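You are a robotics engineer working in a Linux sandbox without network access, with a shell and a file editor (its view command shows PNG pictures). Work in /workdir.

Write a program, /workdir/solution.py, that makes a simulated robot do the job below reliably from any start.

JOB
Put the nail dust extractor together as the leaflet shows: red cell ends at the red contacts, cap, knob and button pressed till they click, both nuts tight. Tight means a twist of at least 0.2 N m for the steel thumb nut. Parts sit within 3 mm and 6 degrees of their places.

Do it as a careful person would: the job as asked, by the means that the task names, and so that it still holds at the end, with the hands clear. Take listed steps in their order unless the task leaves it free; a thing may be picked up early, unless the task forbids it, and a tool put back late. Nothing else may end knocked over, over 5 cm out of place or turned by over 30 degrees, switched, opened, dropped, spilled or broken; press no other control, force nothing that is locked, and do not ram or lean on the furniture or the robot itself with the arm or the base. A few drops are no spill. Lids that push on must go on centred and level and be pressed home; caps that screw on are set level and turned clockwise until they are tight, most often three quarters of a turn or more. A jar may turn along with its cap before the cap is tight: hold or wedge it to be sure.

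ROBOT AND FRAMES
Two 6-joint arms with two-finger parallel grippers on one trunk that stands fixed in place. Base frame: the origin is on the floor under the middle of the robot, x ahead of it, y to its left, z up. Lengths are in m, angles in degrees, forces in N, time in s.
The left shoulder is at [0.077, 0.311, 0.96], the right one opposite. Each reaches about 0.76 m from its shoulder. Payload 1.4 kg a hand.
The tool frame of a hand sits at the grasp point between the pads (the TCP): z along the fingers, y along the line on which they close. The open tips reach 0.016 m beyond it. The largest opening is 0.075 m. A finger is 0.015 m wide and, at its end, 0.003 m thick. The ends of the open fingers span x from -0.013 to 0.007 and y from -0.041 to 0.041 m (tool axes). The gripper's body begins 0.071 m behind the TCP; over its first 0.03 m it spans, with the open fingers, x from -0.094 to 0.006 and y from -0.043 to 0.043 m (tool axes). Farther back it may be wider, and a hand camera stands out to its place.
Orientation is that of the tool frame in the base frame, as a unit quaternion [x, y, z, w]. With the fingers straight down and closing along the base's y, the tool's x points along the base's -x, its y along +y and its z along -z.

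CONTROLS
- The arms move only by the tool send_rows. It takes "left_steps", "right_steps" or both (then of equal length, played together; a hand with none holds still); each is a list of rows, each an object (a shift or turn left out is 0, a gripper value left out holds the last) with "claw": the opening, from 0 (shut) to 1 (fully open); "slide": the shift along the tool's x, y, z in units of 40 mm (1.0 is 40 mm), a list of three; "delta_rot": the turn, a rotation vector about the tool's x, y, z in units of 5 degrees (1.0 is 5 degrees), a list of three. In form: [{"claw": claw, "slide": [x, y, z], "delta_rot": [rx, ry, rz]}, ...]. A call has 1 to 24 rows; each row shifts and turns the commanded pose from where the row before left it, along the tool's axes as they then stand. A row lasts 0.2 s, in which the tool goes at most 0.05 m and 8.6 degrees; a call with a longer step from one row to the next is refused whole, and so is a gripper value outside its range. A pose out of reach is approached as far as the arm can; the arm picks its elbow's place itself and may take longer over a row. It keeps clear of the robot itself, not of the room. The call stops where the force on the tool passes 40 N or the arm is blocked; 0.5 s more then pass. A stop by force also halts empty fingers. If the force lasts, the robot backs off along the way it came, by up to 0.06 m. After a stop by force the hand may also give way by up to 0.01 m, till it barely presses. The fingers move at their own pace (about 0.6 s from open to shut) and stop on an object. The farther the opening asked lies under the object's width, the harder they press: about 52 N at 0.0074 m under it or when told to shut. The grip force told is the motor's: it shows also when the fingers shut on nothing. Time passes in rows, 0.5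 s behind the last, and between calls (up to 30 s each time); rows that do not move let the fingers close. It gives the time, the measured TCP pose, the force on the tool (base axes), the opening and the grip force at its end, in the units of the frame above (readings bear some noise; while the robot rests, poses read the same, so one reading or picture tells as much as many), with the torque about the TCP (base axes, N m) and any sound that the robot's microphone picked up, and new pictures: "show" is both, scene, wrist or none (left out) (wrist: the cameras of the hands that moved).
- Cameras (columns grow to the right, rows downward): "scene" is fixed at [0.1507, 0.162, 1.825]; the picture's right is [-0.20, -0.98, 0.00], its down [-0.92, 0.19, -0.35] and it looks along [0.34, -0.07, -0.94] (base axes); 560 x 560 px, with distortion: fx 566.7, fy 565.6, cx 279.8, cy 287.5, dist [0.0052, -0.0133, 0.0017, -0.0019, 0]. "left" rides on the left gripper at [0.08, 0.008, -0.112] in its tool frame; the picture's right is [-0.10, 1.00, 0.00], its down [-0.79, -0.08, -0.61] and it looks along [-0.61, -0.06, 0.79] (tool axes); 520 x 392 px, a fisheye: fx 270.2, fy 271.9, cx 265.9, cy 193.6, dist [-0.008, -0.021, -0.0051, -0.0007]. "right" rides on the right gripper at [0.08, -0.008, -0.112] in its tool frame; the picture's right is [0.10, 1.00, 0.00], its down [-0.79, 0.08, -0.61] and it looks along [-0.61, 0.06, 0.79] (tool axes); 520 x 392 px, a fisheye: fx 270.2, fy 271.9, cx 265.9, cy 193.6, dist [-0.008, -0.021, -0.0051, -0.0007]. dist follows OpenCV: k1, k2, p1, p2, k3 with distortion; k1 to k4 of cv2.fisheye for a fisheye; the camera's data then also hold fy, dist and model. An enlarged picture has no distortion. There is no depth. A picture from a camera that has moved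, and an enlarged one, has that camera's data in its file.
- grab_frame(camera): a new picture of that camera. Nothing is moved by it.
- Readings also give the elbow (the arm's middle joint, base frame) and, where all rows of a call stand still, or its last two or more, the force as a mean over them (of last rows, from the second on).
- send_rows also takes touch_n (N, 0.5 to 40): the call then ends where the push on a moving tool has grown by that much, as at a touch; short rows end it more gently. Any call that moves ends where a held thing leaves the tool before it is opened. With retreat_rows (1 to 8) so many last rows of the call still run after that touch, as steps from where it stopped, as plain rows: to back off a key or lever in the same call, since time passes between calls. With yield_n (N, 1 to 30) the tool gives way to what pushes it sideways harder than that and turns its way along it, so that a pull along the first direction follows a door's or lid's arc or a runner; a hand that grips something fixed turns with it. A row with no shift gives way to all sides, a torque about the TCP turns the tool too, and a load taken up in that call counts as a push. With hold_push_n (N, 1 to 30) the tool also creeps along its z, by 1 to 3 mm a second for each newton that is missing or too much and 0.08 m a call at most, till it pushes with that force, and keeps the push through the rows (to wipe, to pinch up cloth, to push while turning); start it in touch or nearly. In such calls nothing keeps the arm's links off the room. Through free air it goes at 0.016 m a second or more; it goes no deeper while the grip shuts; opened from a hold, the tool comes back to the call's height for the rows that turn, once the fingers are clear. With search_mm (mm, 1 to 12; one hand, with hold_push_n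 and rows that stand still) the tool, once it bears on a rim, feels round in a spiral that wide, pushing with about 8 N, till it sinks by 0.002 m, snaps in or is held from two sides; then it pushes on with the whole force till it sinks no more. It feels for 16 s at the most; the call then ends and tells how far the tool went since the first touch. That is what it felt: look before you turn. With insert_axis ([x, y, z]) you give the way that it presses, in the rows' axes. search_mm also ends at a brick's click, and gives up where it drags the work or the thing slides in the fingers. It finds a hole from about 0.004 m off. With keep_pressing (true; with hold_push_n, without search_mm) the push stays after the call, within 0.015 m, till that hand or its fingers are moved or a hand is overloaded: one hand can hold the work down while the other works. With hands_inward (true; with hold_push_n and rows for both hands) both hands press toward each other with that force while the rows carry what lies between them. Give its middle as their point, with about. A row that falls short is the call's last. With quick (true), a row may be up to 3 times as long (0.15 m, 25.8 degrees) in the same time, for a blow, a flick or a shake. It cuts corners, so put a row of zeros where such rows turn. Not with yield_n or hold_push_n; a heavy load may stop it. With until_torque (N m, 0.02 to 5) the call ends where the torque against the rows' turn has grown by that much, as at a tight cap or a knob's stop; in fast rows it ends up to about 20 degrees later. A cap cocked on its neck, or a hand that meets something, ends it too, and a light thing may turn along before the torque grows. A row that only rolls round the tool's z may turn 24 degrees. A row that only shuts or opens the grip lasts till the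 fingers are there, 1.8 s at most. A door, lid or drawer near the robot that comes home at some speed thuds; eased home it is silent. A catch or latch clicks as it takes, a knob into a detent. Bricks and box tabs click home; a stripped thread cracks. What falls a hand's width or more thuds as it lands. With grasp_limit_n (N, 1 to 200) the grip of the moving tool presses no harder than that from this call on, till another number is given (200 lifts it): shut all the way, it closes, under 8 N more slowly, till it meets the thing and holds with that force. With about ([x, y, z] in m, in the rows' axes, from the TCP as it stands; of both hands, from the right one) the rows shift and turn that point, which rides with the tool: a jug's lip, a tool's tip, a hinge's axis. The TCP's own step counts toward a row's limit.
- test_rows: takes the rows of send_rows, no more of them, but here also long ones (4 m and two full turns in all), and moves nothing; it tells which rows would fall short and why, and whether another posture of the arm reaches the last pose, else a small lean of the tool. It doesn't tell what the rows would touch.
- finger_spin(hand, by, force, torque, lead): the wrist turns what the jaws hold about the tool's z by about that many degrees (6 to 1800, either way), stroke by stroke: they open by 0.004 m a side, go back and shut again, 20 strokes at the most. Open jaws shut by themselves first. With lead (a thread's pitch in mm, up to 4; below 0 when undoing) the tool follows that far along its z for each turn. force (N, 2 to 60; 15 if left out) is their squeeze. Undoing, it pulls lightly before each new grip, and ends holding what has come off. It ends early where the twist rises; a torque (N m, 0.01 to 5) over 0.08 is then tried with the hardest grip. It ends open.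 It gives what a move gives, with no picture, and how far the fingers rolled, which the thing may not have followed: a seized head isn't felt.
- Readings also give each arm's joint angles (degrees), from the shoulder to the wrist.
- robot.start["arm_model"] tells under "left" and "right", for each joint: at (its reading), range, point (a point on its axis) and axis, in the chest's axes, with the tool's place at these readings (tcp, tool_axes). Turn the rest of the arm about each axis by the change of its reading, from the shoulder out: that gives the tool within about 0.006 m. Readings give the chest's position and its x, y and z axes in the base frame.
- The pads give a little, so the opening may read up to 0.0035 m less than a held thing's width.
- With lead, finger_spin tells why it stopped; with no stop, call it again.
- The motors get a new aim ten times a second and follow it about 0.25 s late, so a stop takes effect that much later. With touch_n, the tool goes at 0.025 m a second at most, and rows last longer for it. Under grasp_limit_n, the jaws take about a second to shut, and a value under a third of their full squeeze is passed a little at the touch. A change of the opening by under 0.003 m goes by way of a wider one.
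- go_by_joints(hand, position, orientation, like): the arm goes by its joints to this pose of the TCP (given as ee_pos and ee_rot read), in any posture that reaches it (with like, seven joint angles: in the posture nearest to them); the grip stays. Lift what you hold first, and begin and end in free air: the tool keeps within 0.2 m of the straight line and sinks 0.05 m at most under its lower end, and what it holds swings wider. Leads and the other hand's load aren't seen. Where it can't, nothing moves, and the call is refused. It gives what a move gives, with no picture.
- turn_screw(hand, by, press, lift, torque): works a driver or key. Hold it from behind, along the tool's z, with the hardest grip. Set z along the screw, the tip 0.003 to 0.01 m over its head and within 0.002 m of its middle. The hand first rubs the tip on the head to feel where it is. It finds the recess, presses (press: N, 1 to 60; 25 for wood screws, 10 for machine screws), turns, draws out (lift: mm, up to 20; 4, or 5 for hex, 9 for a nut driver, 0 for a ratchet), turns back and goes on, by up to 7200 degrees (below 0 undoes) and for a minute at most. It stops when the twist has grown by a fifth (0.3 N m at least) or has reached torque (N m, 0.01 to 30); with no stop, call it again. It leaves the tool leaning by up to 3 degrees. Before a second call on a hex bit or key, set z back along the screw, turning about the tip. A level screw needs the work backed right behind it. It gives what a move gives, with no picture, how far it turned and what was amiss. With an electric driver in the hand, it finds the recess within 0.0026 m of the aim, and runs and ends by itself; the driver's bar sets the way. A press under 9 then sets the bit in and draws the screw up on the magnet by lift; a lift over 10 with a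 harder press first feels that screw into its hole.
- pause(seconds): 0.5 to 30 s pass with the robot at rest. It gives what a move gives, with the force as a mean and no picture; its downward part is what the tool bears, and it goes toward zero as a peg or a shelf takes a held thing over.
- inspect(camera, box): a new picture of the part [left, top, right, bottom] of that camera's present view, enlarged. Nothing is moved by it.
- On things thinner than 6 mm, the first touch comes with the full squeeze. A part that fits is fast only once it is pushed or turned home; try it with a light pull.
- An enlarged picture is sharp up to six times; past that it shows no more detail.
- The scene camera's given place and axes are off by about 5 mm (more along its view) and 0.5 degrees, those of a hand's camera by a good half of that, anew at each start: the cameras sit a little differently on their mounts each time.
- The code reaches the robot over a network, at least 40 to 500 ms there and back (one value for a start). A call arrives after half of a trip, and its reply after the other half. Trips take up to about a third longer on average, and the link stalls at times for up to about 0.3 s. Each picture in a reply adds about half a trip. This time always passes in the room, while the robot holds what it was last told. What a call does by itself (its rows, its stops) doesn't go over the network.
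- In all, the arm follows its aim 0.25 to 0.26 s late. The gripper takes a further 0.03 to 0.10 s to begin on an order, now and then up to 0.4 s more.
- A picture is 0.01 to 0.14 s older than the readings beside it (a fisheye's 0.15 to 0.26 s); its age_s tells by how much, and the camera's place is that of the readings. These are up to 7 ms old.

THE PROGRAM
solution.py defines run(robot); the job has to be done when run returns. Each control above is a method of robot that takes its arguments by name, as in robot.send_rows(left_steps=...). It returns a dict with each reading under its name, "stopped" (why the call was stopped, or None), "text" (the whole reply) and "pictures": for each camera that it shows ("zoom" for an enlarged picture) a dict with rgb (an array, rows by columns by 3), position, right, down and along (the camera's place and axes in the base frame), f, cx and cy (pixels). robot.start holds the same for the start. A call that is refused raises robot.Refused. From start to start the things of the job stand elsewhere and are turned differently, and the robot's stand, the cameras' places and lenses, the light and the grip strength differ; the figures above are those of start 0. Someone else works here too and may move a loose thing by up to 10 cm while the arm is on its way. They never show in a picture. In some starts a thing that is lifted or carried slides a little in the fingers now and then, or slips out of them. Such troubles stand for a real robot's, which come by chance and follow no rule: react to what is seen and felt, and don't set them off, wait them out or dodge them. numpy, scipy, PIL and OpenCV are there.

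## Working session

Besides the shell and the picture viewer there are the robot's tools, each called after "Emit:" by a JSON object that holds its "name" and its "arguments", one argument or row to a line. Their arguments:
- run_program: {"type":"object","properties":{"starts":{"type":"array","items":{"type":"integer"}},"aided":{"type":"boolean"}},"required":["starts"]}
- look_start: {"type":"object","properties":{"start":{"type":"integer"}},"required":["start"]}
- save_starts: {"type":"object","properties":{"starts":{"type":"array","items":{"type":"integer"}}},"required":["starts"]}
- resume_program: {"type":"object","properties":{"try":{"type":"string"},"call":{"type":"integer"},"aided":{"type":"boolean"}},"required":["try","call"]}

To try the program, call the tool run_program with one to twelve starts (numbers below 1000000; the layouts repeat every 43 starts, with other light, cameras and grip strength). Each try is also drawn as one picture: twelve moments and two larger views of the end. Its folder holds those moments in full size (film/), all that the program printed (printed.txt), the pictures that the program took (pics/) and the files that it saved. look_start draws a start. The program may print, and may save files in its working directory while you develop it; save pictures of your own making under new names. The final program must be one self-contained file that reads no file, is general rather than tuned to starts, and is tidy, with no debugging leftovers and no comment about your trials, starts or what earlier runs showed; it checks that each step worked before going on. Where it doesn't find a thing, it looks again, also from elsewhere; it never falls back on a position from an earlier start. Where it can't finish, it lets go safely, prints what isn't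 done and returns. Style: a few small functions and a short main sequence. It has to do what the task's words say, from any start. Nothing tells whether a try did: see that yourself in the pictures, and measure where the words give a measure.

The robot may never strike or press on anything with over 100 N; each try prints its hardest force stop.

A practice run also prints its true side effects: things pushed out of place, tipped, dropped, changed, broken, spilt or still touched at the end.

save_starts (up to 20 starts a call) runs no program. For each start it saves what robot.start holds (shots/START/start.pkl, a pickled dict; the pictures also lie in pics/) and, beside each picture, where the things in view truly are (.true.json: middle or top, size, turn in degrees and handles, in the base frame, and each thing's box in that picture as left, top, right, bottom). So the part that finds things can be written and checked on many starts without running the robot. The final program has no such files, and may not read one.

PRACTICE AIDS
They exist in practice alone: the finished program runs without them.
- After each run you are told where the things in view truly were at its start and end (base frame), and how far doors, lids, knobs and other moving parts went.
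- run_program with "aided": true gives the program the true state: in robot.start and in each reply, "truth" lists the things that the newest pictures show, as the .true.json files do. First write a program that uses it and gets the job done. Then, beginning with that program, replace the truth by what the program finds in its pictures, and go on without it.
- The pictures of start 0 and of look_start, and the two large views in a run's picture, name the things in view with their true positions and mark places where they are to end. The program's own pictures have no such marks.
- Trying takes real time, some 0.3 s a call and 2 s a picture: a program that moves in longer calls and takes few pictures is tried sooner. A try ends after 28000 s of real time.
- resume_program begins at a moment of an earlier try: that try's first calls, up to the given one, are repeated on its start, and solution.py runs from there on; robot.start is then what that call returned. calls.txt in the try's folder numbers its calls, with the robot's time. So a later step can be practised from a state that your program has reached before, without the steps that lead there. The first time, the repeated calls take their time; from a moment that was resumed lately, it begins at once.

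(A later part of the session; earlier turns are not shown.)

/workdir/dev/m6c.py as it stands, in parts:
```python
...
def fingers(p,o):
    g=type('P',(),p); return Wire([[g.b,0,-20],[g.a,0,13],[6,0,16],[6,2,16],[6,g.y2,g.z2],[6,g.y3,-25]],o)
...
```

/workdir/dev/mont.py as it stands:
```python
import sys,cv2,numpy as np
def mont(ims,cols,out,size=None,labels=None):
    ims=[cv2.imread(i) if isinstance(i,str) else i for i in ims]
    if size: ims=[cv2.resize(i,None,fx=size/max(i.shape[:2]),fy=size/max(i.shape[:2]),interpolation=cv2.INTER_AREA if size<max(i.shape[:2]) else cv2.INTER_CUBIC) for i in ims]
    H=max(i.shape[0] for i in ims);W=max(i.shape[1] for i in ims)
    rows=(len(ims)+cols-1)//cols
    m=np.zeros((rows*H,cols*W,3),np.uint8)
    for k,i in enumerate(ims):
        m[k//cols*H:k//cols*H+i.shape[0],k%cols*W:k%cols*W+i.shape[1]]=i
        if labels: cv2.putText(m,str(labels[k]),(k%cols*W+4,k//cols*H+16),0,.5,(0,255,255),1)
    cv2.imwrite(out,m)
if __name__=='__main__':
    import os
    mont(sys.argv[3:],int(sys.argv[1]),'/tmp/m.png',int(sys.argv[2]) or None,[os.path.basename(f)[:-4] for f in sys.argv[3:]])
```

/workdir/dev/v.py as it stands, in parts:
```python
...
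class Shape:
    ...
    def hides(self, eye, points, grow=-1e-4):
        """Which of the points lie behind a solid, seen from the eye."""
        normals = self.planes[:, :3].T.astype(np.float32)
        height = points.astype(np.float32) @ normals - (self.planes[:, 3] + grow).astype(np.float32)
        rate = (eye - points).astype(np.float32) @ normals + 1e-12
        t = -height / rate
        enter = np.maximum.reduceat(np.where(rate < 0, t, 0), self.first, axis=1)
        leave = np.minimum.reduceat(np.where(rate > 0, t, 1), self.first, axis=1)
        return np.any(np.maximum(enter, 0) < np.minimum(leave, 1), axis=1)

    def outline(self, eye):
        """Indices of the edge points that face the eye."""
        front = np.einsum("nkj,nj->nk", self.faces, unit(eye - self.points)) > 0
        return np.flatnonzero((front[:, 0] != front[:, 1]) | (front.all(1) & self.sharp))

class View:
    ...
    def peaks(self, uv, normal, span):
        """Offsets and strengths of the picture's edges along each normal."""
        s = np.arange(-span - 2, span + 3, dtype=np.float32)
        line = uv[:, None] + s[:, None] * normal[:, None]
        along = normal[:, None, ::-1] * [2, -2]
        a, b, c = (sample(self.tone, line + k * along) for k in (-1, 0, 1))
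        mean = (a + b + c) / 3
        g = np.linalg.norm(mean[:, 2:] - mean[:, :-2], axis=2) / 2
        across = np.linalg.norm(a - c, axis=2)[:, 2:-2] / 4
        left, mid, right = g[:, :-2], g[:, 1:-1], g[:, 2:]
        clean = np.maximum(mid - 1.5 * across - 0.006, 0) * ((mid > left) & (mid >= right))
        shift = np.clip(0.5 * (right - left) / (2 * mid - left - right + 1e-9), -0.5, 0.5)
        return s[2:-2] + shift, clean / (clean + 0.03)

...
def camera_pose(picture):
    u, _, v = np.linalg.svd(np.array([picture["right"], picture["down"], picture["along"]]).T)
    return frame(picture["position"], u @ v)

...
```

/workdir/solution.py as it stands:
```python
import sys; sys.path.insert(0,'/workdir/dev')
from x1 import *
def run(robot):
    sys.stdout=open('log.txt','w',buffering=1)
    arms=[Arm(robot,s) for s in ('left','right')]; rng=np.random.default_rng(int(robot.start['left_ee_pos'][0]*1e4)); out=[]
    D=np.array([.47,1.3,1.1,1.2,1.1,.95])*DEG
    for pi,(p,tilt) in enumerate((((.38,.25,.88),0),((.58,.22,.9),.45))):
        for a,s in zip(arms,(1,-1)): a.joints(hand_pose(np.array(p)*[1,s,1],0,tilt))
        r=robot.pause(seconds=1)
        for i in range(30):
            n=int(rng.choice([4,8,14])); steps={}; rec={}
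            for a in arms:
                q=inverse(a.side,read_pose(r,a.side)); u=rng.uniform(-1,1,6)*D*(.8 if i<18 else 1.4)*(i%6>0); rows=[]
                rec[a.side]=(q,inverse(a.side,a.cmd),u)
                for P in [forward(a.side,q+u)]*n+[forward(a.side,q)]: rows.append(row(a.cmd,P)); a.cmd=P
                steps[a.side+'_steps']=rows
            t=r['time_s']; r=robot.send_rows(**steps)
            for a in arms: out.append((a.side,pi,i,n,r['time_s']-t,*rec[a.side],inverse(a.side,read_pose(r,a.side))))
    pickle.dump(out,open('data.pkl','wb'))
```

View /tmp/m.png

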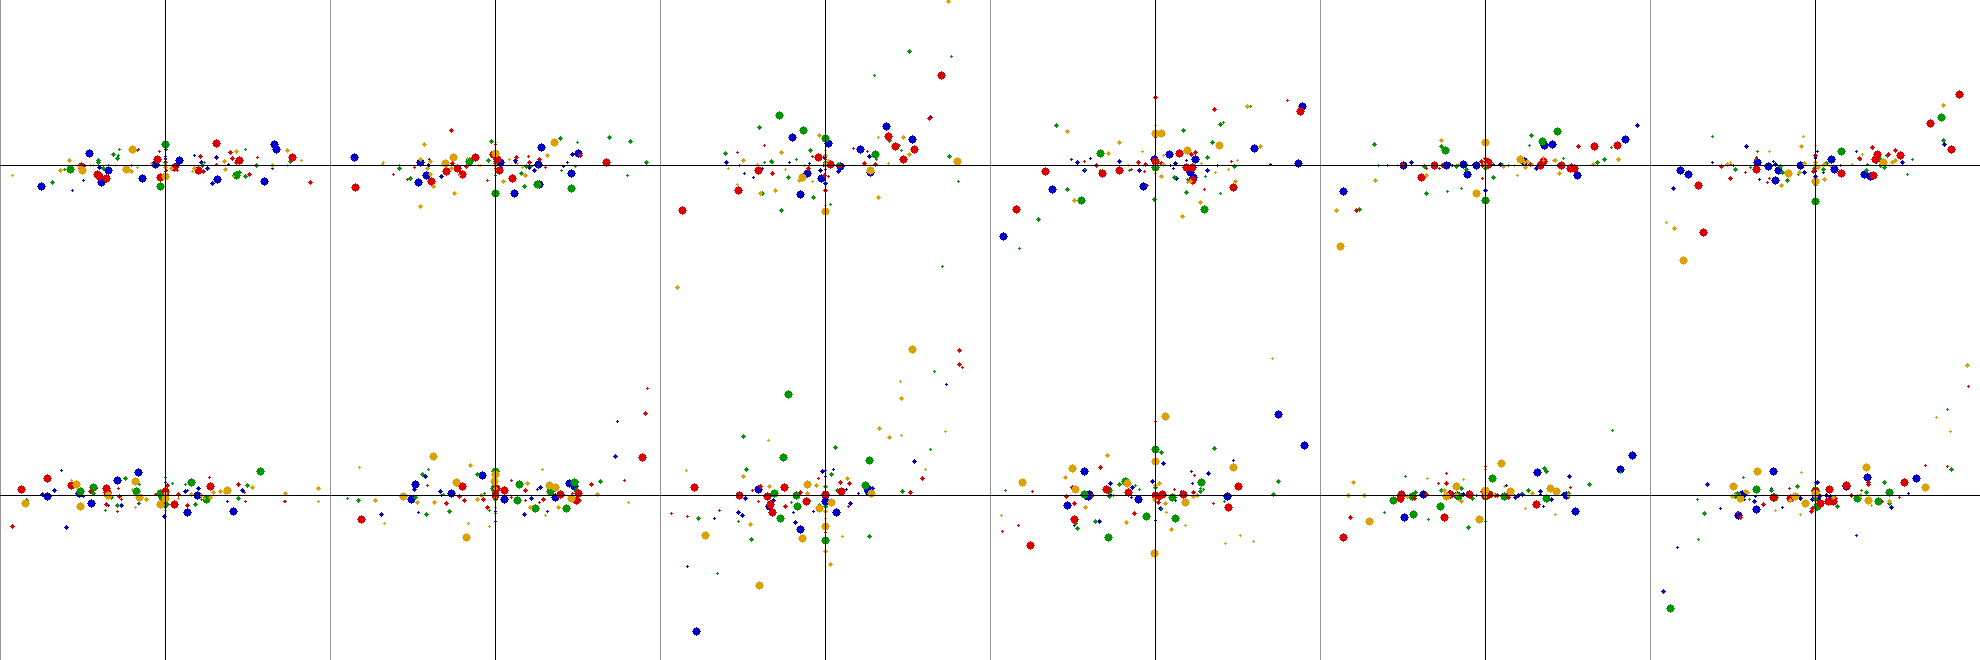

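```bash
cd /workdir
mkdir -p src; cat > build.py <<'E'
import glob,sys,re
final=sys.argv[1:]==['final']
text='\n\n\n'.join(open(f).read().strip('\n') for f in sorted(glob.glob('/workdir/src/*.py')) if not(final and 'dbg' in f))+'\n'
if final: text=re.sub(r'\n{4,}','\n\n\n',''.join(l for l in text.splitlines(True) if not l.rstrip().endswith('# dbg')))
open('/workdir/solution.py','w').write(text); compile(text,'s','exec'); print(text.count('\n'),'lines')
E
cat > src/a_geometry.py <<'E'
"""Assembles the nail dust extractor.

Shape models are fitted to the edges in the hand cameras' pictures. The housing doubles as the
target on which the arms are calibrated. Poses are 4 x 4 matrices in m; models are written in mm.
"""
from dataclasses import dataclass, field
from functools import cached_property, lru_cache
from itertools import product

import cv2
import numpy as np
from numpy.linalg import inv, norm
from scipy.spatial.transform import Rotation

MM, DEG = 0.001, np.pi / 180


class Trouble(Exception):
    """A step has not worked."""


# ---------------------------------------------------------------- geometry

def rot(x=0.0, y=0.0, z=0.0):
    return cv2.Rodrigues(np.array([x, y, z], float))[0]


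def rotvec(R):
    return Rotation.from_matrix(R).as_rotvec()


def frame(place=(0, 0, 0), R=None):
    T = np.eye(4)
    T[:3, 3] = place
    if R is not None:
        T[:3, :3] = R
    return T


def spot(x=0, y=0, z=0, yaw=0):
    """A level pose, in mm and degrees."""
    return frame(np.array([x, y, z]) * MM, rot(z=yaw * DEG))


def apply(T, points):
    return points @ T[:3, :3].T + T[:3, 3]


def unit(v):
    return v / (norm(v, axis=-1, keepdims=True) + 1e-12)


def moved(T, step):
    return frame(T[:3, 3] + step[:3], rot(*step[3:]) @ T[:3, :3])


def raised(T, height):
    return frame((0, 0, height)) @ T


def offset(T, origin):
    """The shift and turn that take the origin to T."""
    return np.r_[T[:3, 3] - origin[:3, 3], rotvec(T[:3, :3] @ origin[:3, :3].T)]


def yaw_of(T):
    return np.arctan2(T[1, 0] - T[0, 1], T[0, 0] + T[1, 1])


def tilt_of(T):
    return np.arccos(np.clip(T[2, 2], -1, 1))


def spread(shift, turn):
    """The covariance of a pose, from standard deviations in mm and degrees."""
    return np.diag(np.r_[np.broadcast_to(shift, 3) * MM, np.broadcast_to(turn, 3) * DEG] ** 2)


# ---------------------------------------------------------------- kinematics

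DOWN = np.diag([-1.0, 1.0, -1.0])
SIGN = {"left": 1, "right": -1}
BASE = {side: np.array([0.06, 0.3 * sign, 0.96]) for side, sign in SIGN.items()}
UPPER, FORE, BEND = 0.264, np.hypot(0.245, 0.06), np.arctan2(0.06, 0.245)
WRIST = np.array([0.044, 0, 0.1663])
LOW = np.array([-140, -80, 16, -86, -80, -116]) * DEG
HIGH = np.array([140, 112, 170, 86, 80, 116]) * DEG


def pitches(q):
    """How far the upper arm, the forearm and the wrist lean from the vertical."""
    return np.array([q[1], q[1] + q[2] - BEND, q[1] + q[2] + q[3]])


def forward(side, q):
    """The tool's pose; q holds yaw, shoulder, elbow, wrist, lean and roll."""
    turn, pitch, links = rot(z=q[0]), pitches(q), np.array([UPPER, FORE, 0.074])
    R = turn @ rot(y=pitch[2] - np.pi) @ rot(x=q[4]) @ rot(z=q[5]) @ DOWN
    return frame(BASE[side] + turn @ [0.02 + links @ np.sin(pitch), 0, links @ np.cos(pitch)] + R @ WRIST, R)


def inverse(side, T):
    w = T[:3, 3] - T[:3, :3] @ WRIST - BASE[side]
    yaw = np.arctan2(w[1], w[0])
    M = rot(z=-yaw) @ T[:3, :3] @ DOWN
    pitch, lean, roll = np.arctan2(M[0, 2], M[2, 2]), -np.arcsin(M[1, 2]), np.arctan2(M[1, 0], M[1, 1])
    r, h = np.hypot(w[0], w[1]) - 0.02 + 0.074 * np.sin(pitch), w[2] + 0.074 * np.cos(pitch)
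    e = np.arccos(np.clip((r * r + h * h - UPPER ** 2 - FORE ** 2) / (2 * UPPER * FORE), -1, 1))
    a = np.arctan2(r, h) - np.arctan2(FORE * np.sin(e), UPPER + FORE * np.cos(e))
    return np.array([yaw, a, e + BEND, pitch + np.pi - a - e - BEND, lean, roll])


def derivative(pose_at, x):
    """How a pose shifts and turns with each of its parameters."""
    T = pose_at(x)
    return np.array([offset(pose_at(x + 1e-5 * e), T) / 1e-5 for e in np.eye(len(x))]).T


def leeway(q):
    """The angle by which the joints keep inside their ranges."""
    return min((q - LOW).min(), (HIGH - q).min())


def hand_pose(place, yaw=0.0, tilt=0.0):
    """Fingers down, turned by yaw and then tilted away from their camera, in degrees."""
    return frame(place, rot(z=yaw * DEG) @ rot(y=-tilt * DEG) @ DOWN)


def read_pose(reading, side):
    return frame(reading[side + "_ee_pos"], Rotation.from_quat(reading[side + "_ee_rot"]).as_matrix())


def read_joints(reading, side):
    """The joint angles that agree best with both the angles and the pose that were read."""
    j, sign = np.array(reading[side + "_joint angles"]) * DEG, SIGN[side]
    q = np.array([-sign * j[0], j[1], j[3], j[4], sign * (j[5] - np.pi / 2), sign * j[6]])
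    J = derivative(lambda x: forward(side, x), q)
    weighted = J.T @ inv(spread(0.1, 0.05))
    return q + np.linalg.solve(weighted @ J + np.eye(6) / (0.04 * DEG) ** 2,
                               weighted @ offset(read_pose(reading, side), forward(side, q)))
E
cat > src/b_vision.py <<'E'
# ---------------------------------------------------------------- shapes

def box(x, y, z0, z1, at=(0, 0), top=None):
    """A block with half sides x, y (top: those of its upper face)."""
    signs = np.array([[1, 1], [-1, 1], [-1, -1], [1, -1]])
    return np.array([np.c_[signs * half + at, [z] * 4] for half, z in (((x, y), z0), (top or (x, y), z1))]) * MM


def drum(r, z0, z1, at=(0, 0), top=None, n=24):
    """A cylinder or a cone."""
    a = np.arange(n) * 2 * np.pi / n
    ring = np.c_[np.cos(a), np.sin(a)] * 2 / (1 + np.cos(np.pi / n))
    return np.array([np.c_[ring * s + at, [z] * n] for s, z in ((r, z0), (top or r, z1))]) * MM


def rim(x, y, inner_x, inner_y, z0, z1, at=(0, 0)):
    """Four walls round a rectangular opening."""
    return [wall for s in (1, -1) for wall in (
        box(x, (y - inner_y) / 2, z0, z1, (at[0], at[1] + s * (y + inner_y) / 2)),
        box((x - inner_x) / 2, y, z0, z1, (at[0] + s * (x + inner_x) / 2, at[1])))]


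def hole(r, z, at=(0, 0)):
    """The outline of a hole in a top face."""
    return drum(r, z, z + 0.02, at, n=16)


class Shape:
    """Convex solids, each between two rings of corners, with points sampled along their edges."""

    def __init__(self, solids, spacing=2 * MM):
        self.first, ends, faces, planes = [], [], [], []
        for low, high in solids:
            middle, nxt = (low + high).mean(0) / 2, np.roll(np.arange(len(low)), -1)
            anchors = np.vstack([low, low[0], high[0]])
            caps = [np.cross(ring[1] - ring[0], ring[2] - ring[1]) for ring in (low, high)]
            normals = unit(np.vstack([np.cross(high[nxt] - low, high - low[nxt]), *caps]) / MM ** 2)
            normals *= np.sign(np.sum(normals * (anchors - middle), 1))[:, None]
            sides, flat = normals[:-2], np.ones_like(low)
            self.first.append(sum(map(len, planes)))
            planes.append(np.c_[normals, np.sum(normals * anchors, 1)])
            ends += [np.stack(e, 1) for e in ((low, low[nxt]), (high, high[nxt]), (low[nxt], high[nxt]))]
            faces += [np.stack(f, 1) for f in ((sides, flat * normals[-2]), (sides, flat * normals[-1]), (sides, sides[nxt]))]
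        self.planes, ends, faces = np.vstack(planes).astype(np.float32), np.vstack(ends), np.vstack(faces)
        run = ends[:, 1] - ends[:, 0]
        length = norm(run, axis=1)
        count = np.where(length > 0.3 * MM, np.maximum(1, np.round(length / spacing)), 0).astype(int)
        edge = np.repeat(np.arange(len(run)), count)
        share = np.concatenate([(np.arange(n) + 0.5) / n for n in count if n])
        self.points, self.ways, self.faces = ends[edge, 0] + run[edge] * share[:, None], unit(run[edge]), faces[edge]
        self.sharp = np.sum(self.faces[:, 0] * self.faces[:, 1], 1) < 0.8
        self.radius, self.height = norm(self.points[:, :2], axis=1).max(), self.points[:, 2].max()

    def heights(self, points):
        return points.astype(np.float32) @ self.planes[:, :3].T - self.planes[:, 3]

    def gap(self, points):
        """About how near the points come to the shape; below 0 where one is inside."""
        return np.maximum.reduceat(self.heights(points), self.first, axis=1).min()

    def hides(self, eye, points, grow=-0.1 * MM):
        """Which of the points lie behind a solid, seen from the eye."""
        rate = (eye - points).astype(np.float32) @ self.planes[:, :3].T + 1e-12
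        t = (grow - self.heights(points)) / rate
        enter = np.maximum.reduceat(np.where(rate < 0, t, 0), self.first, axis=1)
        leave = np.minimum.reduceat(np.where(rate > 0, t, 1), self.first, axis=1)
        return np.any(np.maximum(enter, 0) < np.minimum(leave, 1), axis=1)

    def outline(self, eye):
        """Indices of the edge points that face the eye."""
        front = np.einsum("nkj,nj->nk", self.faces, unit(eye - self.points)) > 0
        return np.flatnonzero((front[:, 0] != front[:, 1]) | (front.all(1) & self.sharp))


class Wire:
    """Lines that are in sight from wherever they are seen."""

    def __init__(self, lines):
        pieces = [pair for line in lines for pair in zip(line, line[1:])]
        self.points = np.vstack([np.linspace(a, b, 14)[1:-1] for a, b in pieces])
        self.ways = np.repeat([unit(b - a) for a, b in pieces], 12, axis=0)

    def hides(self, eye, points):
        return np.zeros(len(points), bool)

    def outline(self, eye):
        return np.arange(len(self.points))


# ---------------------------------------------------------------- pictures

def camera_pose(picture):
    u, _, v = np.linalg.svd(np.array([picture["right"], picture["down"], picture["along"]]).T)
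    return frame(picture["position"], u @ v)


def sample(image, uv):
    return cv2.remap(image, uv.astype(np.float32), None, cv2.INTER_LINEAR, borderMode=cv2.BORDER_REPLICATE)


class View:
    """A picture without distortion, its camera's pose, and the (shape, pose) pairs in its way."""

    def __init__(self, picture, pose, blockers=()):
        self.rgb, self.f, self.centre = picture["rgb"], picture["f"], np.array([picture["cx"], picture["cy"]])
        self.pose, self.eye, self.blockers = pose, pose[:3, 3], list(blockers)

    @cached_property
    def tone(self):
        return cv2.GaussianBlur(np.log(self.rgb.astype(np.float32) + 25), (0, 0), 1.0)

    def project(self, points):
        c = apply(inv(self.pose), points)
        return c[..., :2] / np.maximum(c[..., 2:], 1e-3) * self.f + self.centre

    def covers(self, points):
        uv = self.project(points)
        return np.all((uv > 3) & (uv < np.array(self.rgb.shape[1::-1]) - 4), -1)

    def blocked(self, points):
        hidden = np.zeros(len(points), bool)
        for shape, T in self.blockers:
            hidden |= shape.hides(apply(inv(T), self.eye), apply(inv(T), points), 0.7 * MM)
        return hidden

    def edges(self, shape, T, most=1000):
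        """The shape's visible edge points, and the ways that the edges run there."""
        eye = apply(inv(T), self.eye)
        i = shape.outline(eye)
        i = i[self.covers(apply(T, shape.points[i]))]
        i = i[::len(i) // most + 1]
        i = i[~shape.hides(eye, shape.points[i])]
        i = i[~self.blocked(apply(T, shape.points[i]))]
        return apply(T, shape.points[i]), shape.ways[i] @ T[:3, :3].T

    def peaks(self, uv, normal, span):
        """Offsets and strengths of the picture's edges along each normal."""
        s = np.arange(-span - 2, span + 3, dtype=np.float32)
        line, along = uv[:, None] + s[:, None] * normal[:, None], normal[:, None, ::-1] * [2, -2]
        a, b, c = (sample(self.tone, line + k * along) for k in (-1, 0, 1))
        mean = (a + b + c) / 3
        slope, across = norm(mean[:, 2:] - mean[:, :-2], axis=2) / 2, norm(a - c, axis=2)[:, 2:-2] / 4
        left, mid, right = slope[:, :-2], slope[:, 1:-1], slope[:, 2:]
        clean = np.maximum(mid - 1.5 * across - 0.006, 0) * ((mid > left) & (mid >= right))
        shift = np.clip(0.5 * (right - left) / (2 * mid - left - right + 1e-9), -0.5, 0.5)
        return s[2:-2] + shift, clean / (clean + 0.03)

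    def compare(self, shape, T, span):
        """For each visible edge point: its pixels per shift and turn, and the edges found near it."""
        points, ways = self.edges(shape, T)
        if len(points) < 12:
            return None
        uv, c = self.project(points), apply(inv(self.pose), points)
        normal = unit(self.project(points + MM * ways) - uv)[:, ::-1] * [1, -1]
        rate = np.c_[normal, -np.sum(normal * c[:, :2], 1) / c[:, 2]] * (self.f / c[:, 2:]) @ self.pose[:3, :3].T
        return np.c_[rate, np.cross(points - T[:3, 3], rate)], *self.peaks(uv, normal, span)


@dataclass
class Fit:
    pose: np.ndarray
    support: float  # the share of the outline that the picture bears out
    cov: np.ndarray


def fit(shape, start, views, cov, widths=(8, 4, 2, 1.2), prior=None):
    """Refines a pose till the shape's edges lie on the pictures', in ever narrower bands of pixels."""
    T, prior, firm = start, start if prior is None else prior, inv(cov)
    for width in widths:
        found = [c for c in (view.compare(shape, T, int(2.5 * width + 3)) for view in views) if c]
        if not found:
            return Fit(start, 0.0, cov)
        J, places, strengths = map(np.concatenate, zip(*found))
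        step = np.zeros(6)
        for _ in range(6):
            votes = strengths * np.exp(-0.5 * ((places - (J @ step)[:, None]) / width) ** 2)
            total = votes.sum(1) + 1e-9
            trust = total / (total + 0.25)
            weight = trust / (width ** 2 * max(4, len(J) / 25))
            info = (J.T * weight) @ J + firm
            step = np.linalg.solve(info, J.T @ (weight * (votes * places).sum(1) / total) - firm @ offset(T, prior))
        T = moved(T, step)
    return Fit(T, trust.mean(), inv(info))


class Chart:
    """A picture laid out on a plane, as edge vectors of twice their normal's angle."""

    def __init__(self, view, plane, radius, cell):
        self.view, self.plane, self.cell, self.half = view, plane, cell, int(radius / cell)
        s = np.arange(-self.half, self.half + 1) * cell
        points = apply(plane, np.stack([*np.meshgrid(s, s), np.zeros((len(s), len(s)))], -1))
        blur = max(0.5, 0.5 * cell * view.f / norm(plane[:3, 3] - view.eye))
        tone = np.log(sample(cv2.GaussianBlur(view.rgb.astype(np.float32), (0, 0), blur), view.project(points)) + 25)
        gx, gy = (cv2.Sobel(tone, -1, *k, scale=1 / 8) for k in ((1, 0), (0, 1)))
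        edges = np.dstack([np.sum(gx * gx - gy * gy, 2), np.sum(2 * gx * gy, 2)])
        edges *= view.covers(points)[..., None] / (norm(edges, axis=2, keepdims=True) + 0.05 ** 2)
        self.edges = cv2.GaussianBlur(edges, (0, 0), 0.8)

    def flatten(self, points):
        eye, points = apply(inv(self.plane), self.view.eye), apply(inv(self.plane), points)
        return (eye + (points - eye) * eye[2] / (eye[2] - points[:, 2:]))[:, :2] / self.cell

    def matches(self, points, ways, most=1):
        """The best (score, shift) pairs for an outline that may slide over the plane."""
        flat = self.flatten(points)
        x, y = unit(self.flatten(points + MM * ways) - flat).T
        half = int(np.abs(flat).max(initial=0)) + 1
        if len(points) < 12 or half >= self.half:
            return []
        stencil = np.zeros((2 * half + 1, 2 * half + 1, 2), np.float32)
        np.add.at(stencil, tuple(np.round(flat).astype(int).T[::-1] + half), np.c_[y * y - x * x, -2 * x * y] / len(flat))
        scores, found = cv2.matchTemplate(self.edges, stencil, cv2.TM_CCORR), []
        for _ in range(most):
            _, score, _, at = cv2.minMaxLoc(scores)
            found.append((score, self.plane[:3, :2] @ (np.array(at) + half - self.half) * self.cell))
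            cv2.circle(scores, at, half // 2, -1.0, -1)
        return found


def search(shape, poses, chart):
    """The (score, pose) pairs of the poses slid to where they match the chart best, the best first."""
    found = [(score, frame(shift) @ T) for T in poses for score, shift in chart.matches(*chart.view.edges(shape, T))]
    return sorted(found, key=lambda pair: -pair[0])


def refit(shape, guess, view, centre, size, reach, cov, rolls=(0,)):
    """Fits a pose after finding where within reach, across the line of sight, the shape shows."""
    axis = unit(view.eye - centre)
    across = unit(np.cross(view.pose[:3, 1], axis))
    plane = frame(centre, np.array([across, np.cross(axis, across), axis]).T)
    poses = [plane @ spot(yaw=roll) @ inv(plane) @ guess for roll in rolls]
    found = search(shape, poses, Chart(view, plane, size + reach, size / 70))
    fits = [fit(shape, T, [view], cov, prior=guess) for _, T in found[:2]]
    return max(fits, key=lambda f: f.support, default=Fit(guess, 0.0, cov))
E
cat > src/c_models.py <<'E'
# ---------------------------------------------------------------- the things of the job

MAT_TOP, MAT_THICKNESS = 0.746, 6 * MM
STUDS = [(45, 74), (45, -74)]


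def housing_solids():
    """The origin is under its middle; x points to the fan box, y to the side marked ON."""
    solids = [box(45, 84, 0, 25.3, (-70, 0)), box(69.7, 83.7, 0, 6, (45, 0)), box(24, 44, 25.3, 30, (-78, 0)),
              *rim(70, 84, 66.1, 80.1, 0, 57.8, (45, 0)), *rim(23.5, 23.5, 19.5, 19.5, 6, 12, (45, 0))]
    for s in (1, -1):
        stud = (45, 74 * s)
        solids += [drum(7, 6, 57.8, stud, n=16), drum(2.95, 57.8, 103, stud, n=16), drum(2.95, 103, 104, stud, 2, 16),
                   drum(2.8, 25.3, 35, (-78, 69 * s), n=16), box(4, 3.5, 30, 38, (-78, 16.5 * s))]
        solids += [box(6, 2.7, 30, 41, (x, 28.3 * s)) for x in (-89.5, -66.5)]
        solids += [box(2, 2.08, 13.8, 43.8, (x + 10 * k, 82.05 * s)) for x in (-8, 68) for k in range(4)]
    return solids


def fan_solids():
    blade = np.array([[[x, c - w, z - d], [x, c + w, z + d], [x, c + w, z + d - t], [x, c - w, z - d - t]]
                      for x, w, z, d, t, c in ((10, 5.25, 6.5, 4.4, 2, 0.9), (49.3, 13.9, 7, 4.2, 1, 0))]) * MM
    return [drum(13, 0, 18), hole(2.8, 18)] + [blade @ rot(z=k * 2 * np.pi / 7).T for k in range(7)]


def cell_solids():
    """It lies along x, red end forward."""
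    return [s[..., [2, 0, 1]] + [0, 0, 7 * MM] for s in (drum(7, -24.3, 11.3), drum(7, 11.3, 23.7))]


@lru_cache(64)
def gripper_shape(opening):
    """The hand in its tool frame, at an opening in whole mm."""
    solids = [box(50, 43, -110, -64, (-44, 0)), drum(32, -250, -110, (-44, 0), n=8),
              box(14, 22, -128, -98, (82, 0)), box(40, 14, -126, -104, (40, 0))]
    for s in (1, -1):
        rings = [np.array([[x, y, z], [6, y, z], [6, y + t, z], [x, y + t, z]]) * [1, s, 1] * MM for y in [opening / 2]
                 for x, t, z in ((-8, 3, 16), (-26, 8.4, -11.5), (-58, 21, -45), (-94, 21, -64))]
        solids += [np.array(pair) for pair in zip(rings, rings[1:])]
    return Shape(solids, 5 * MM)


HOUSING = Shape(housing_solids())
FINGER = np.array([[-30.7, 0, -20], [-8.7, 0, 13], [6, 0, 16], [6, 2.9, 16], [6, 8.3, -11.5], [6, 13.4, -25]])
OPEN_FINGERS = Wire([(FINGER + [0, 37.5, 0]) * [1, s, 1] * MM for s in (1, -1)])
E
python build.py; cat > dev/d.py <<'E'
import sys,pickle,time,json,glob; sys.path.insert(0,'/workdir'); sys.path.insert(0,'/workdir/dev')
from solution import *
from mont import mont
np.set_printoptions(precision=2,suppress=True,linewidth=200)
U=np.array([1e3]*3+[1/DEG]*3)
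def draw(view,items,scale=1,text=None):
    im=cv2.resize(view.rgb[:,:,::-1].copy(),None,fx=scale,fy=scale,interpolation=cv2.INTER_CUBIC)
    im=(255*(im/255.)**.75).astype(np.uint8)
    for k,(sh,T) in enumerate(items):
        for p in (view.project(view.edges(sh,T,5000)[0])+.5)*scale-.5: cv2.circle(im,tuple((p*16).astype(int)),12,[(255,0,255),(0,255,255),(255,255,0)][k%3],-1,cv2.LINE_AA,4)
    if text: cv2.putText(im,text,(4,16),0,.55,(0,0,0),3); cv2.putText(im,text,(4,16),0,.55,(0,255,255),1)
    return im
def load(run,name='data'): return pickle.load(open(f'/workdir/runs/{run}/{name}.pkl','rb'))
E
cat > dev/t1.py <<'E'
from d import *
for s in range(20):
    p=pickle.load(open(f'/workdir/shots/{s}/start.pkl','rb'))['pictures']['scene']; t=json.load(open(f'/workdir/shots/{s}/pics/000_scene.true.json'))['things'][0]
    K=np.array([[p['f'],0,p['cx']],[0,p['fy'],p['cy']],[0,0,1]]); K2=K.copy();K2[1,1]=p['f']
    v=View({**p,'rgb':cv2.undistort(p['rgb'],K,np.array(p['dist']),None,K2)},camera_pose(p)); t0=time.process_time()
    c=np.array([.46,.02,MAT_TOP]); ch=Chart(v,frame(c+[0,0,.04]),.40,.003)
    f=search(HOUSING,[frame(c,rot(z=y*DEG)) for y in range(0,360,5)],ch)
    F=[fit(HOUSING,T,[v],spread([20,20,10],[.7,.7,5]),(3,2,1.2)) for _,T in f[:4]]; b=max(F,key=lambda x:x.support)
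    print(s,np.array([x[0] for x in f[:4]]),np.array([x.support for x in F]),(b.pose[:3,3]-[*t['centre'][:2],.746])*1e3,round(yaw_of(b.pose)/DEG-t['yaw']-90,1),round(time.process_time()-t0,1))
E
cd dev; python t1.py
```

```text
424 lines
0 [0.54 0.43 0.38 0.34] [0.6  0.59 0.6  0.48] [0.53 2.75 1.9 ] -0.2 2.9
1 [0.47 0.37 0.36 0.34] [0.6  0.6  0.59 0.5 ] [-2.27  4.41 -9.01] -0.8 2.9
2 [0.53 0.42 0.38 0.37] [0.64 0.63 0.49 0.64] [6.89 6.58 0.49] 0.3 2.9
3 [0.52 0.42 0.41 0.33] [0.57 0.55 0.56 0.43] [-5.25 -1.73 -1.82] 0.3 2.2
4 [0.45 0.41 0.37 0.34] [0.59 0.59 0.6  0.25] [  7.82 -13.18   5.4 ] 0.4 2.1
5 [0.52 0.42 0.39 0.32] [0.61 0.62 0.61 0.49] [12.52 -1.49  1.54] 0.4 2.3
6 [0.5  0.4  0.39 0.36] [0.61 0.62 0.62 0.5 ] [ 4.8  10.22 -1.98] 0.2 2.2
7 [0.5  0.46 0.4  0.4 ] [0.54 0.48 0.44 0.55] [-7.27 -5.03 -0.23] -0.5 2.1
8 [0.46 0.36 0.36 0.31] [0.59 0.57 0.59 0.49] [12.6   1.37 -2.02] 0.5 2.1
9 [0.5  0.4  0.38 0.36] [0.6  0.61 0.48 0.6 ] [ -1.67 -12.27   4.3 ] 0.5 2.1
10 [0.26 0.25 0.25 0.25] [0.28 0.29 0.35 0.24] [ 327.79 -134.16   -1.2 ] 135.7 2.2
11 [0.31 0.3  0.29 0.28] [0.3  0.37 0.28 0.29] [ 82.67 -13.25   0.73] 161.7 2.2
12 [0.5  0.41 0.39 0.33] [0.55 0.55 0.55 0.52] [10.59  3.98 -1.01] -0.5 2.1
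13 [0.48 0.39 0.39 0.37] [0.57 0.56 0.58 0.47] [ 2.74  3.51 -0.93] 0.6 1.9
14 [0.28 0.26 0.26 0.26] [0.25 0.24 0.26 0.27] [ -84.92 -129.72    2.72] 159.4 1.5
15 [0.33 0.3  0.28 0.27] [0.47 0.46 0.46 0.39] [-18.49   0.64  -1.27] 1.1 1.6
16 [0.55 0.44 0.44 0.41] [0.63 0.62 0.49 0.63] [ 2.57 -5.7   3.41] -0.3 1.4
17 [0.53 0.47 0.41 0.39] [0.59 0.59 0.59 0.45] [-3.12 -2.3  -2.11] -0.5 1.5
18 [0.54 0.42 0.38 0.38] [0.66 0.66 0.66 0.51] [12.36  5.35  3.91] 0.1 2.0
19 [0.53 0.43 0.43 0.42] [0.64 0.63 0.64 0.35] [-9.43 -2.13  0.79] -0.2 2.1
```

```bash
cd /workdir; cat > src/d_arm.py <<'E'
# ---------------------------------------------------------------- calibration

def bend(q, errors):
    """What the true joint angles have beyond their readings: offsets, and a sag under the arm's weight."""
    load = np.sin(pitches(q))
    return errors[:6] + [0, errors[6:8] @ load[:2], errors[8] * load[1], errors[9] * load[2], 0, 0]


def true_pose(side, q, errors):
    return frame(errors[10:13]) @ forward(side, q + bend(q, errors)) @ frame(errors[13:16], rot(*errors[16:]))


class Calibration:
    """A Kalman filter over the housing's pose and the errors of both arms."""

    DOUBT = np.r_[[2.5 * DEG] * 6, [0.7 * DEG] * 4, [3 * MM] * 3, [0.8 * MM] * 3, [0.3 * DEG] * 3]
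    SLOT = {"left": slice(6, 25), "right": slice(25, 44)}

    def __init__(self):
        self.housing, self.errors = frame((0, 0, MAT_TOP)), {side: np.zeros(19) for side in SIGN}
        self.cov = np.diag(np.r_[np.zeros(6), self.DOUBT, self.DOUBT] ** 2)

    def loosen(self, shift, turn):
        """Allows for the housing to have slid by so many mm and degrees."""
        self.cov[:6, :6] += spread([shift, shift, 0], [0, 0, turn])

    def expect(self, side, q):
        """How the housing's apparent pose depends on the state, and its covariance."""
        pose = true_pose(side, q, self.errors[side])
        A = np.eye(6, 44)
        A[:, self.SLOT[side]] = derivative(lambda e: pose @ inv(true_pose(side, q, e)) @ self.housing, self.errors[side])
        tool = A[:, self.SLOT[side]][:, 13:]
        return A, A @ self.cov @ A.T + tool @ spread(0.4, 0.12) @ tool.T

    def update(self, side, q, seen):
        A, cov = self.expect(side, q)
        gain = self.cov @ A.T @ inv(cov)
        step = gain @ offset(seen.pose, self.housing)
        self.cov -= gain @ (cov - seen.cov) @ gain.T
        self.housing = moved(self.housing, step[:6])
        self.errors = {name: self.errors[name] + step[slot] for name, slot in self.SLOT.items()}


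# ---------------------------------------------------------------- the arms

STIFFNESS = np.array([80, 80, 80, 10, 10, 10])
FRICTION = np.array([0.45, 1.15, 1.1, 1.15, 1.05, 0.85]) * DEG
RUN_UP = np.array([-0.7, -1, 1, 1.3, 1.3, 1.3]) * DEG
TRAVEL_HEIGHT, WIDEST = 0.92, 75


def between(a, b, count):
    return [a + (b - a) * (k + 1) / count for k in range(count)]


def size_of(A, B):
    """A step's length in rows."""
    step = offset(B, A)
    return max(norm(step[:3]) / 0.045, norm(step[3:]) / (8 * DEG))


class Arm:
    """Moves one arm in true coordinates, leading each soft joint by the lag that its friction causes."""

    def __init__(self, robot, side, calibration):
        self.robot, self.side, self.calibration = robot, side, calibration
        self.lens = robot.start["pictures"][side]
        self.mount = inv(read_pose(robot.start, side)) @ camera_pose(self.lens)
        self.lag = np.array([FRICTION, FRICTION])
        self.take(robot.start, resync=True)

    def take(self, reading, resync=False):
        self.reading, self.q = reading, read_joints(reading, self.side)
        self.opening = reading[self.side + "_grip_width"] / MM
        if resync or reading["stopped"]:
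            self.aim, self.command = self.q, read_pose(reading, self.side)
        if reading["stopped"]: note(self.side, "STOP", reading["stopped"])  # dbg

    def pose_at(self, q):
        return true_pose(self.side, q, self.calibration.errors[self.side])

    @property
    def pose(self):
        return self.pose_at(self.q)

    def joints(self, T, margin=3 * DEG):
        """The readings at which the tool truly is at T; None if that is out of reach."""
        errors = self.calibration.errors[self.side]
        true = inverse(self.side, frame(-errors[10:13]) @ T @ inv(frame(errors[13:16], rot(*errors[16:]))))
        q = true - bend(true - bend(true, errors), errors)
        return q if leeway(q) > margin and true[2] > LOW[2] else None

    def leaning(self, T):
        """Joints for the place of T, with the fingers tilted outward as far as the reach demands."""
        axis = unit(np.cross(T[:3, 3] - BASE[self.side], [0, 0, 1]))
        for lean in np.arange(0, 60) * DEG:
            q = self.joints(moved(T, np.r_[0, 0, 0, axis * lean]), 1.5 * DEG)
            if q is not None:
                return q
        raise Trouble("a place is out of reach")

    def rates(self, q, point):
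        """How a point fixed to the tool shifts, and the tool turns, with each joint."""
        return derivative(lambda x: self.pose_at(x) @ frame(point), q)

    def rows(self, aims):
        """Rows that take the command through these joint angles, with what each of them aims at."""
        aim, command, rows = self.aim, self.command, []
        for goal in np.clip(aims, LOW, HIGH):
            count = int(max(1.1 * size_of(command, forward(self.side, goal)), np.abs(goal - aim).max() / (10 * DEG))) + 1
            for aim in between(aim, goal, count):
                step, command = inv(command) @ forward(self.side, aim), forward(self.side, aim)
                rows.append(({"slide": (step[:3, 3] / 0.04).tolist(),
                              "delta_rot": (rotvec(step[:3, :3]) / (5 * DEG)).tolist()}, aim, command))
        return rows

    def send(self, rows, **options):
        self.take(self.robot.send_rows(**{self.side + "_steps": rows}, **options))

    def play(self, aims, **options):
        """Commands these joint angles in turn; False if the call was stopped."""
        rows = self.rows(aims)
        for start in range(0, len(rows), 24):
            batch = rows[start:start + 24]
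            _, self.aim, self.command = batch[-1]
            self.send([row for row, _, _ in batch], **options)
            if self.reading["stopped"]:
                return False
        return True

    def lead(self, path):
        """The commands under which the joints keep to a path."""
        steps = np.diff([self.q, *path], axis=0)
        return list(path + np.where(steps > 0, self.lag[1], -self.lag[0]) * (np.abs(steps) > 0.02 * DEG))

    def follow(self, path, learn=False):
        """Runs a path of joint angles through free air."""
        aims, last = self.lead(path), path[-1] - [self.q, *path][max(len(path) - 4, 0)]
        if not self.play(aims + [aims[-1]] * 2 + [path[-1]]):
            raise Trouble("the arm was stopped: " + self.reading["stopped"])
        for j in np.flatnonzero(np.abs(last) > 0.5 * DEG) if learn else []:
            lag = self.lag[int(last[j] > 0)]
            lag[j] = np.clip(lag[j] + 0.8 * np.sign(last[j]) * (path[-1][j] - self.q[j]), -FRICTION[j], 3 * FRICTION[j])

    def line(self, A, B, pace=0.02):
        """Joint angles along a straight line, for so many m a row."""
        step = offset(B, A)
        count = int(max(norm(step[:3]) / pace, norm(step[3:]) / (200 * DEG * pace))) + 2
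        return [self.leaning(moved(A, part)) for part in between(np.zeros(6), step, count)]

    def go(self, goal, pace=0.02):
        self.follow(self.line(self.pose, goal, pace))

    def route(self, goal, height):
        """Joint angles that lead up to a height, across and down to the goal."""
        here = self.pose
        up = self.line(here, raised(here, height - here[2, 3]), 0.025) if here[2, 3] < height else [self.q]
        down = self.line(raised(goal, height - goal[2, 3]), goal, 0.025) if goal[2, 3] < height else []
        over = self.leaning(raised(goal, max(height - goal[2, 3], 0)))
        count = int(1.6 * max(size_of(self.pose_at(up[-1]), self.pose_at(over)), np.abs(over - up[-1]).max() / (9 * DEG))) + 2
        return up + [up[-1] + (over - up[-1]) * (1 - np.cos(a)) / 2 for a in between(0, np.pi, count)] + down

    def travel(self, goal, height=TRAVEL_HEIGHT):
        self.follow(self.route(goal, height))

    def settle(self, aim, point, within):
        """Brings a point of the tool to within so far of its place at the aim. Stuck joints can't
        make small steps, so each backs off and takes a run-up; the wrist makes the finest mends."""
        J = self.rates(aim, point)
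        for attempt in range(7):
            miss = J @ (aim - self.q)
            note("  settle", attempt, miss * U, (aim - self.q) / DEG)  # dbg
            if norm(miss[:2]) < within and abs(miss[2]) < 2.5 * within and norm(miss[3:]) < 0.7 * DEG:
                return
            goal = np.where(np.abs(aim - self.q) > np.array([0.25, 0.3, 0.3, 0, 0, 0.3]) * DEG, aim, self.q)
            for joints, axes in (([3, 4], [0, 1]), ([1, 3, 4], [0, 1, 2])):
                rest = J @ (aim - goal)
                if len(joints) == 2 or abs(rest[2]) > 1.5 * within or goal[1] != self.q[1]:
                    goal[joints] += np.linalg.solve(J[np.ix_(axes, joints)], rest[axes])
            goal = np.where(np.abs(goal - self.q) * norm(J[:3], axis=0).clip(0.1) > 0.4 * within, goal, self.q)
            start = goal + RUN_UP * (goal != self.q)
            self.follow(between(self.q, start, 3) + between(start, goal, 4), learn=True)

    def set_grip(self, opening):
        self.send([{"claw": float(np.clip(opening / WIDEST, 0, 1))}])

    def look(self, centre, radius):
        """An enlarged picture of a ball in the room."""
        pose, lens = self.pose @ self.mount, self.lens
        way = apply(inv(pose), centre)
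        angle = np.arctan2(norm(way[:2]), way[2])
        angle *= 1 + lens["dist"] @ angle ** np.array([2, 4, 6, 8])
        middle = np.array([lens["cx"], lens["cy"]]) + lens["f"] * angle * unit(way[:2])
        half = int(np.clip(lens["f"] * np.arctan(radius / norm(way)), 44, 150))
        left, top = np.clip(middle - half, 0, np.array(lens["rgb"].shape[1::-1]) - 2 * half).astype(int).tolist()
        reply = self.robot.inspect(camera=self.side, box=[left, top, left + 2 * half, top + 2 * half])
        return View(reply["pictures"]["zoom"], pose, [(gripper_shape(round(self.opening)), self.pose)])

    def jump(self, T):
        """Goes to a pose as it reads, by the joints; this also tells where the command stands."""
        self.take(self.robot.go_by_joints(hand=self.side, position=T[:3, 3].tolist(),
                                          orientation=Rotation.from_matrix(T[:3, :3]).as_quat().tolist()))
        if not self.reading["stopped"]:
            self.aim, self.command = inverse(self.side, T), T
E
cat > src/ab_dbg.py <<'E'
import sys, time, pickle, os
np.set_printoptions(precision=2, suppress=True, linewidth=200)
U = np.array([1e3] * 3 + [1 / DEG] * 3)
LOG = {}
def note(*a):
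    if LOG.get("robot") is None: return
    if "f" not in LOG: LOG["f"] = open("log.txt", "w", buffering=1)
    print("%d|%.0f" % (LOG["robot"]._n - 1, time.process_time()), *[("%.2f" % x if isinstance(x, (float, np.floating)) else x) for x in a], file=LOG["f"])
def keep(tag, view, items=(), **more):
    if LOG.get("robot") is None: return
    os.makedirs("views", exist_ok=True); LOG["n"] = LOG.get("n", 0) + 1
    name = "views/%03d_%s" % (LOG["n"], tag.replace(" ", "_"))
    cv2.imwrite(name + ".png", view.rgb[:, :, ::-1])
    ident = lambda s: getattr(s, "tag", None)
    pickle.dump(dict(f=view.f, c=view.centre, pose=view.pose, blockers=[(ident(s), T) for s, T in view.blockers], items=[(ident(s), T) for s, T in items], **more), open(name + ".pkl", "wb"))
    note("  kept", name)
E
python - <<'E'
import re
p='/workdir/src/c_models.py'; s=open(p).read()
s=s.replace("    return Shape(solids, 5 * MM)\n","    sh = Shape(solids, 5 * MM); sh.tag = ('gripper', opening); return sh  # dbg\n    return Shape(solids, 5 * MM)\n")
s+="HOUSING.tag, OPEN_FINGERS.tag = 'housing', 'fingers'  # dbg\n"
open(p,'w').write(s)
E
cat > src/e_bench.py <<'E'
# ---------------------------------------------------------------- the bench

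PARKS = [(0.27, 0.36, 0.99), (0.24, 0.45, 1.0), (0.3, 0.2, 1.0)]


class Bench:
    """The arms, and what is known of the things in front of them."""

    def __init__(self, robot):
        self.robot, self.calibration = robot, Calibration()
        self.arms = {side: Arm(robot, side, self.calibration) for side in SIGN}
        self.loose, self.placed = [], []

    @property
    def housing(self):
        return self.calibration.housing


def park_pose(arm, place=PARKS[0]):
    return hand_pose(np.array(place) * [1, SIGN[arm.side], 1], 15 * SIGN[arm.side])


def spot_housing(bench):
    """Finds the housing roughly in the scene camera, moving the arms if they hide it."""
    middle = np.array([0.46, 0.02, MAT_TOP])
    for place in PARKS:
        for arm in bench.arms.values():
            arm.jump(park_pose(arm, place if arm.side == "left" else PARKS[0]))
        size = bench.robot.start["pictures"]["scene"]["rgb"].shape
        picture = bench.robot.inspect(camera="scene", box=[0, 0, size[1], size[0]])["pictures"]["zoom"]
        view = View(picture, camera_pose(picture))
        found = search(HOUSING, [frame(middle) @ spot(yaw=yaw) for yaw in range(0, 360, 5)],
                       Chart(view, raised(frame(middle), 0.04), 0.42, 3 * MM))
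        fits = [fit(HOUSING, T, [view], spread([20, 20, 10], [0.7, 0.7, 5]), (3, 2, 1.2)) for _, T in found[:4]]
        best = max(fits, key=lambda f: f.support)
        note("scene", best.support, best.pose[:3, 3] * 1e3, yaw_of(best.pose) / DEG); keep("scene", view, [(HOUSING, best.pose)])  # dbg
        if best.support > 0.43:
            bench.calibration.housing = frame((*best.pose[:2, 3], MAT_TOP), rot(z=yaw_of(best.pose)))
            return bench.calibration.loosen(12, 1.5)
    raise Trouble("the housing was not found")


def viewpoint(arm, centre, distance, yaw=0, tilt=-15):
    """A pose from which the camera sees a place past the fingertips, as steeply as the arm allows."""
    way = centre - BASE[arm.side]
    for lean, nearer, share in product(range(tilt, 50, 5), (0, 0.04), (1, 0.5, 0)):
        T = hand_pose(centre, share * np.arctan2(way[1], way[0]) / DEG + yaw, lean)
        T = T @ frame((distance - nearer) * np.array([np.sin(18 * DEG), 0, -np.cos(18 * DEG)]) - arm.mount[:3, 3])
        if arm.joints(T, 6 * DEG) is not None and T[0, 3] > 0.24 and (T @ arm.mount)[0, 3] > 0.16 and T[2, 3] > 0.89:
            return T
    return None


def sight_housing(bench, arm, view):
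    """Fits the housing in a picture and learns from it; gives its pose as this hand finds it here, or None."""
    before, calibration = arm.pose, bench.calibration
    _, cov = calibration.expect(arm.side, arm.q)
    if np.sqrt(np.trace(cov[:3, :3])) > 4 * MM:
        seen = refit(HOUSING, bench.housing, view, apply(bench.housing, np.array([0, 0, 0.03])), 0.16, 0.08, cov, range(-9, 10, 3))
    else:
        seen = fit(HOUSING, bench.housing, [view], cov, (10, 5, 2.5, 1.2))
    note("housing", arm.side, seen.support, offset(seen.pose, bench.housing) * U, "sd", np.sqrt(np.diag(cov)) * U); keep("housing", view, [(HOUSING, seen.pose)], prior=bench.housing, cov=cov, q=arm.q, side=arm.side)  # dbg
    if seen.support < 0.4:
        return None
    calibration.update(arm.side, arm.q, seen)
    return arm.pose @ inv(before) @ seen.pose


def calibrate_mount(arm):
    """Finds where the camera truly sits on the hand, from the outline of the open fingers."""
    tips = np.array([0, 0, 0.005])
    view = arm.look(apply(arm.pose, tips), 0.056)
    view.pose, view.eye, view.blockers = arm.mount, arm.mount[:3, 3], []
    seen = refit(OPEN_FINGERS, np.eye(4), view, tips, 0.06, 0.012, spread(3, 0.1))
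    note("mount", arm.side, seen.support, offset(seen.pose, np.eye(4)) * U); keep("fingers", view, [(OPEN_FINGERS, seen.pose)])  # dbg
    return seen


def calibrate(bench, arm):
    """Shows the hand's camera its own fingers and the housing from several postures."""
    arm.set_grip(WIDEST)
    fits = []
    for x, y in ((0.3, 0.3), (0.4, 0.4), (0.36, 0.2), (0.42, 0.3)):
        arm.travel(hand_pose((x, y * SIGN[arm.side], 0.95), 0, 10))
        fits.append(calibrate_mount(arm))
        if len(fits) > 1 and max(f.support for f in fits) > 0.75:
            break
    arm.mount = inv(max(fits, key=lambda f: f.support).pose) @ arm.mount
    arm.set_grip(0)
    middle, sightings = bench.housing[:3, 3] + [0, 0, 0.03], 0
    for distance, yaw, tilt in ((0.33, 0, -10), (0.3, -50, 10), (0.25, 0, 25), (0.28, 50, -5), (0.33, 20, 15), (0.26, -20, 0)):
        T = viewpoint(arm, middle, distance, yaw, tilt)
        if T is not None and sightings < 4:
            arm.travel(T)
            sightings += sight_housing(bench, arm, arm.look(middle, 0.16)) is not None
    if sightings < 3:
        raise Trouble(f"the {arm.side} camera does not find the housing")


def survey(bench, arm):
    """Pictures of the table on this arm's side of the housing."""
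    views = []
    for x, y in ((-0.16, 0), (-0.12, 0.2), (0.1, 0.2), (0.1, 0.43), (-0.12, 0.43)):
        centre = bench.housing[:3, 3] + [x, y * SIGN[arm.side], 0]
        T = viewpoint(arm, centre, 0.37)
        if T is None: note("no viewpoint", centre)  # dbg
        if T is not None:
            arm.travel(T)
            views.append(arm.look(centre, 0.17))
            keep("survey", views[-1], centre=centre, housing=bench.housing)  # dbg
    return views
E
cat > src/z_main.py <<'E'
def run(robot):
    LOG["robot"] = robot  # dbg
    pickle.dump(robot.start.get("truth"), open("truth.pkl", "wb"))  # dbg
    bench = Bench(robot)
    spot_housing(bench)
    for arm in bench.arms.values():
        calibrate(bench, arm)
        note(bench.calibration.errors[arm.side][:10] / DEG, bench.calibration.errors[arm.side][10:16] / MM)
        survey(bench, arm)
        rng = np.random.default_rng(0)
        for k in range(3):
            T = hand_pose(bench.housing[:3, 3] + [rng.uniform(-.08, .05), rng.uniform(-.05, .05), .15], rng.uniform(-30, 30), 10)
            arm.travel(T)
            arm.settle(arm.leaning(T), np.array([0, 0, .02]), .35 * MM)
            sight_housing(bench, arm, arm.look(bench.housing[:3, 3] + [0, 0, .03], .12))
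        arm.travel(park_pose(arm))
    note(bench.housing)
E
python build.py
```

```text
782 lines
```

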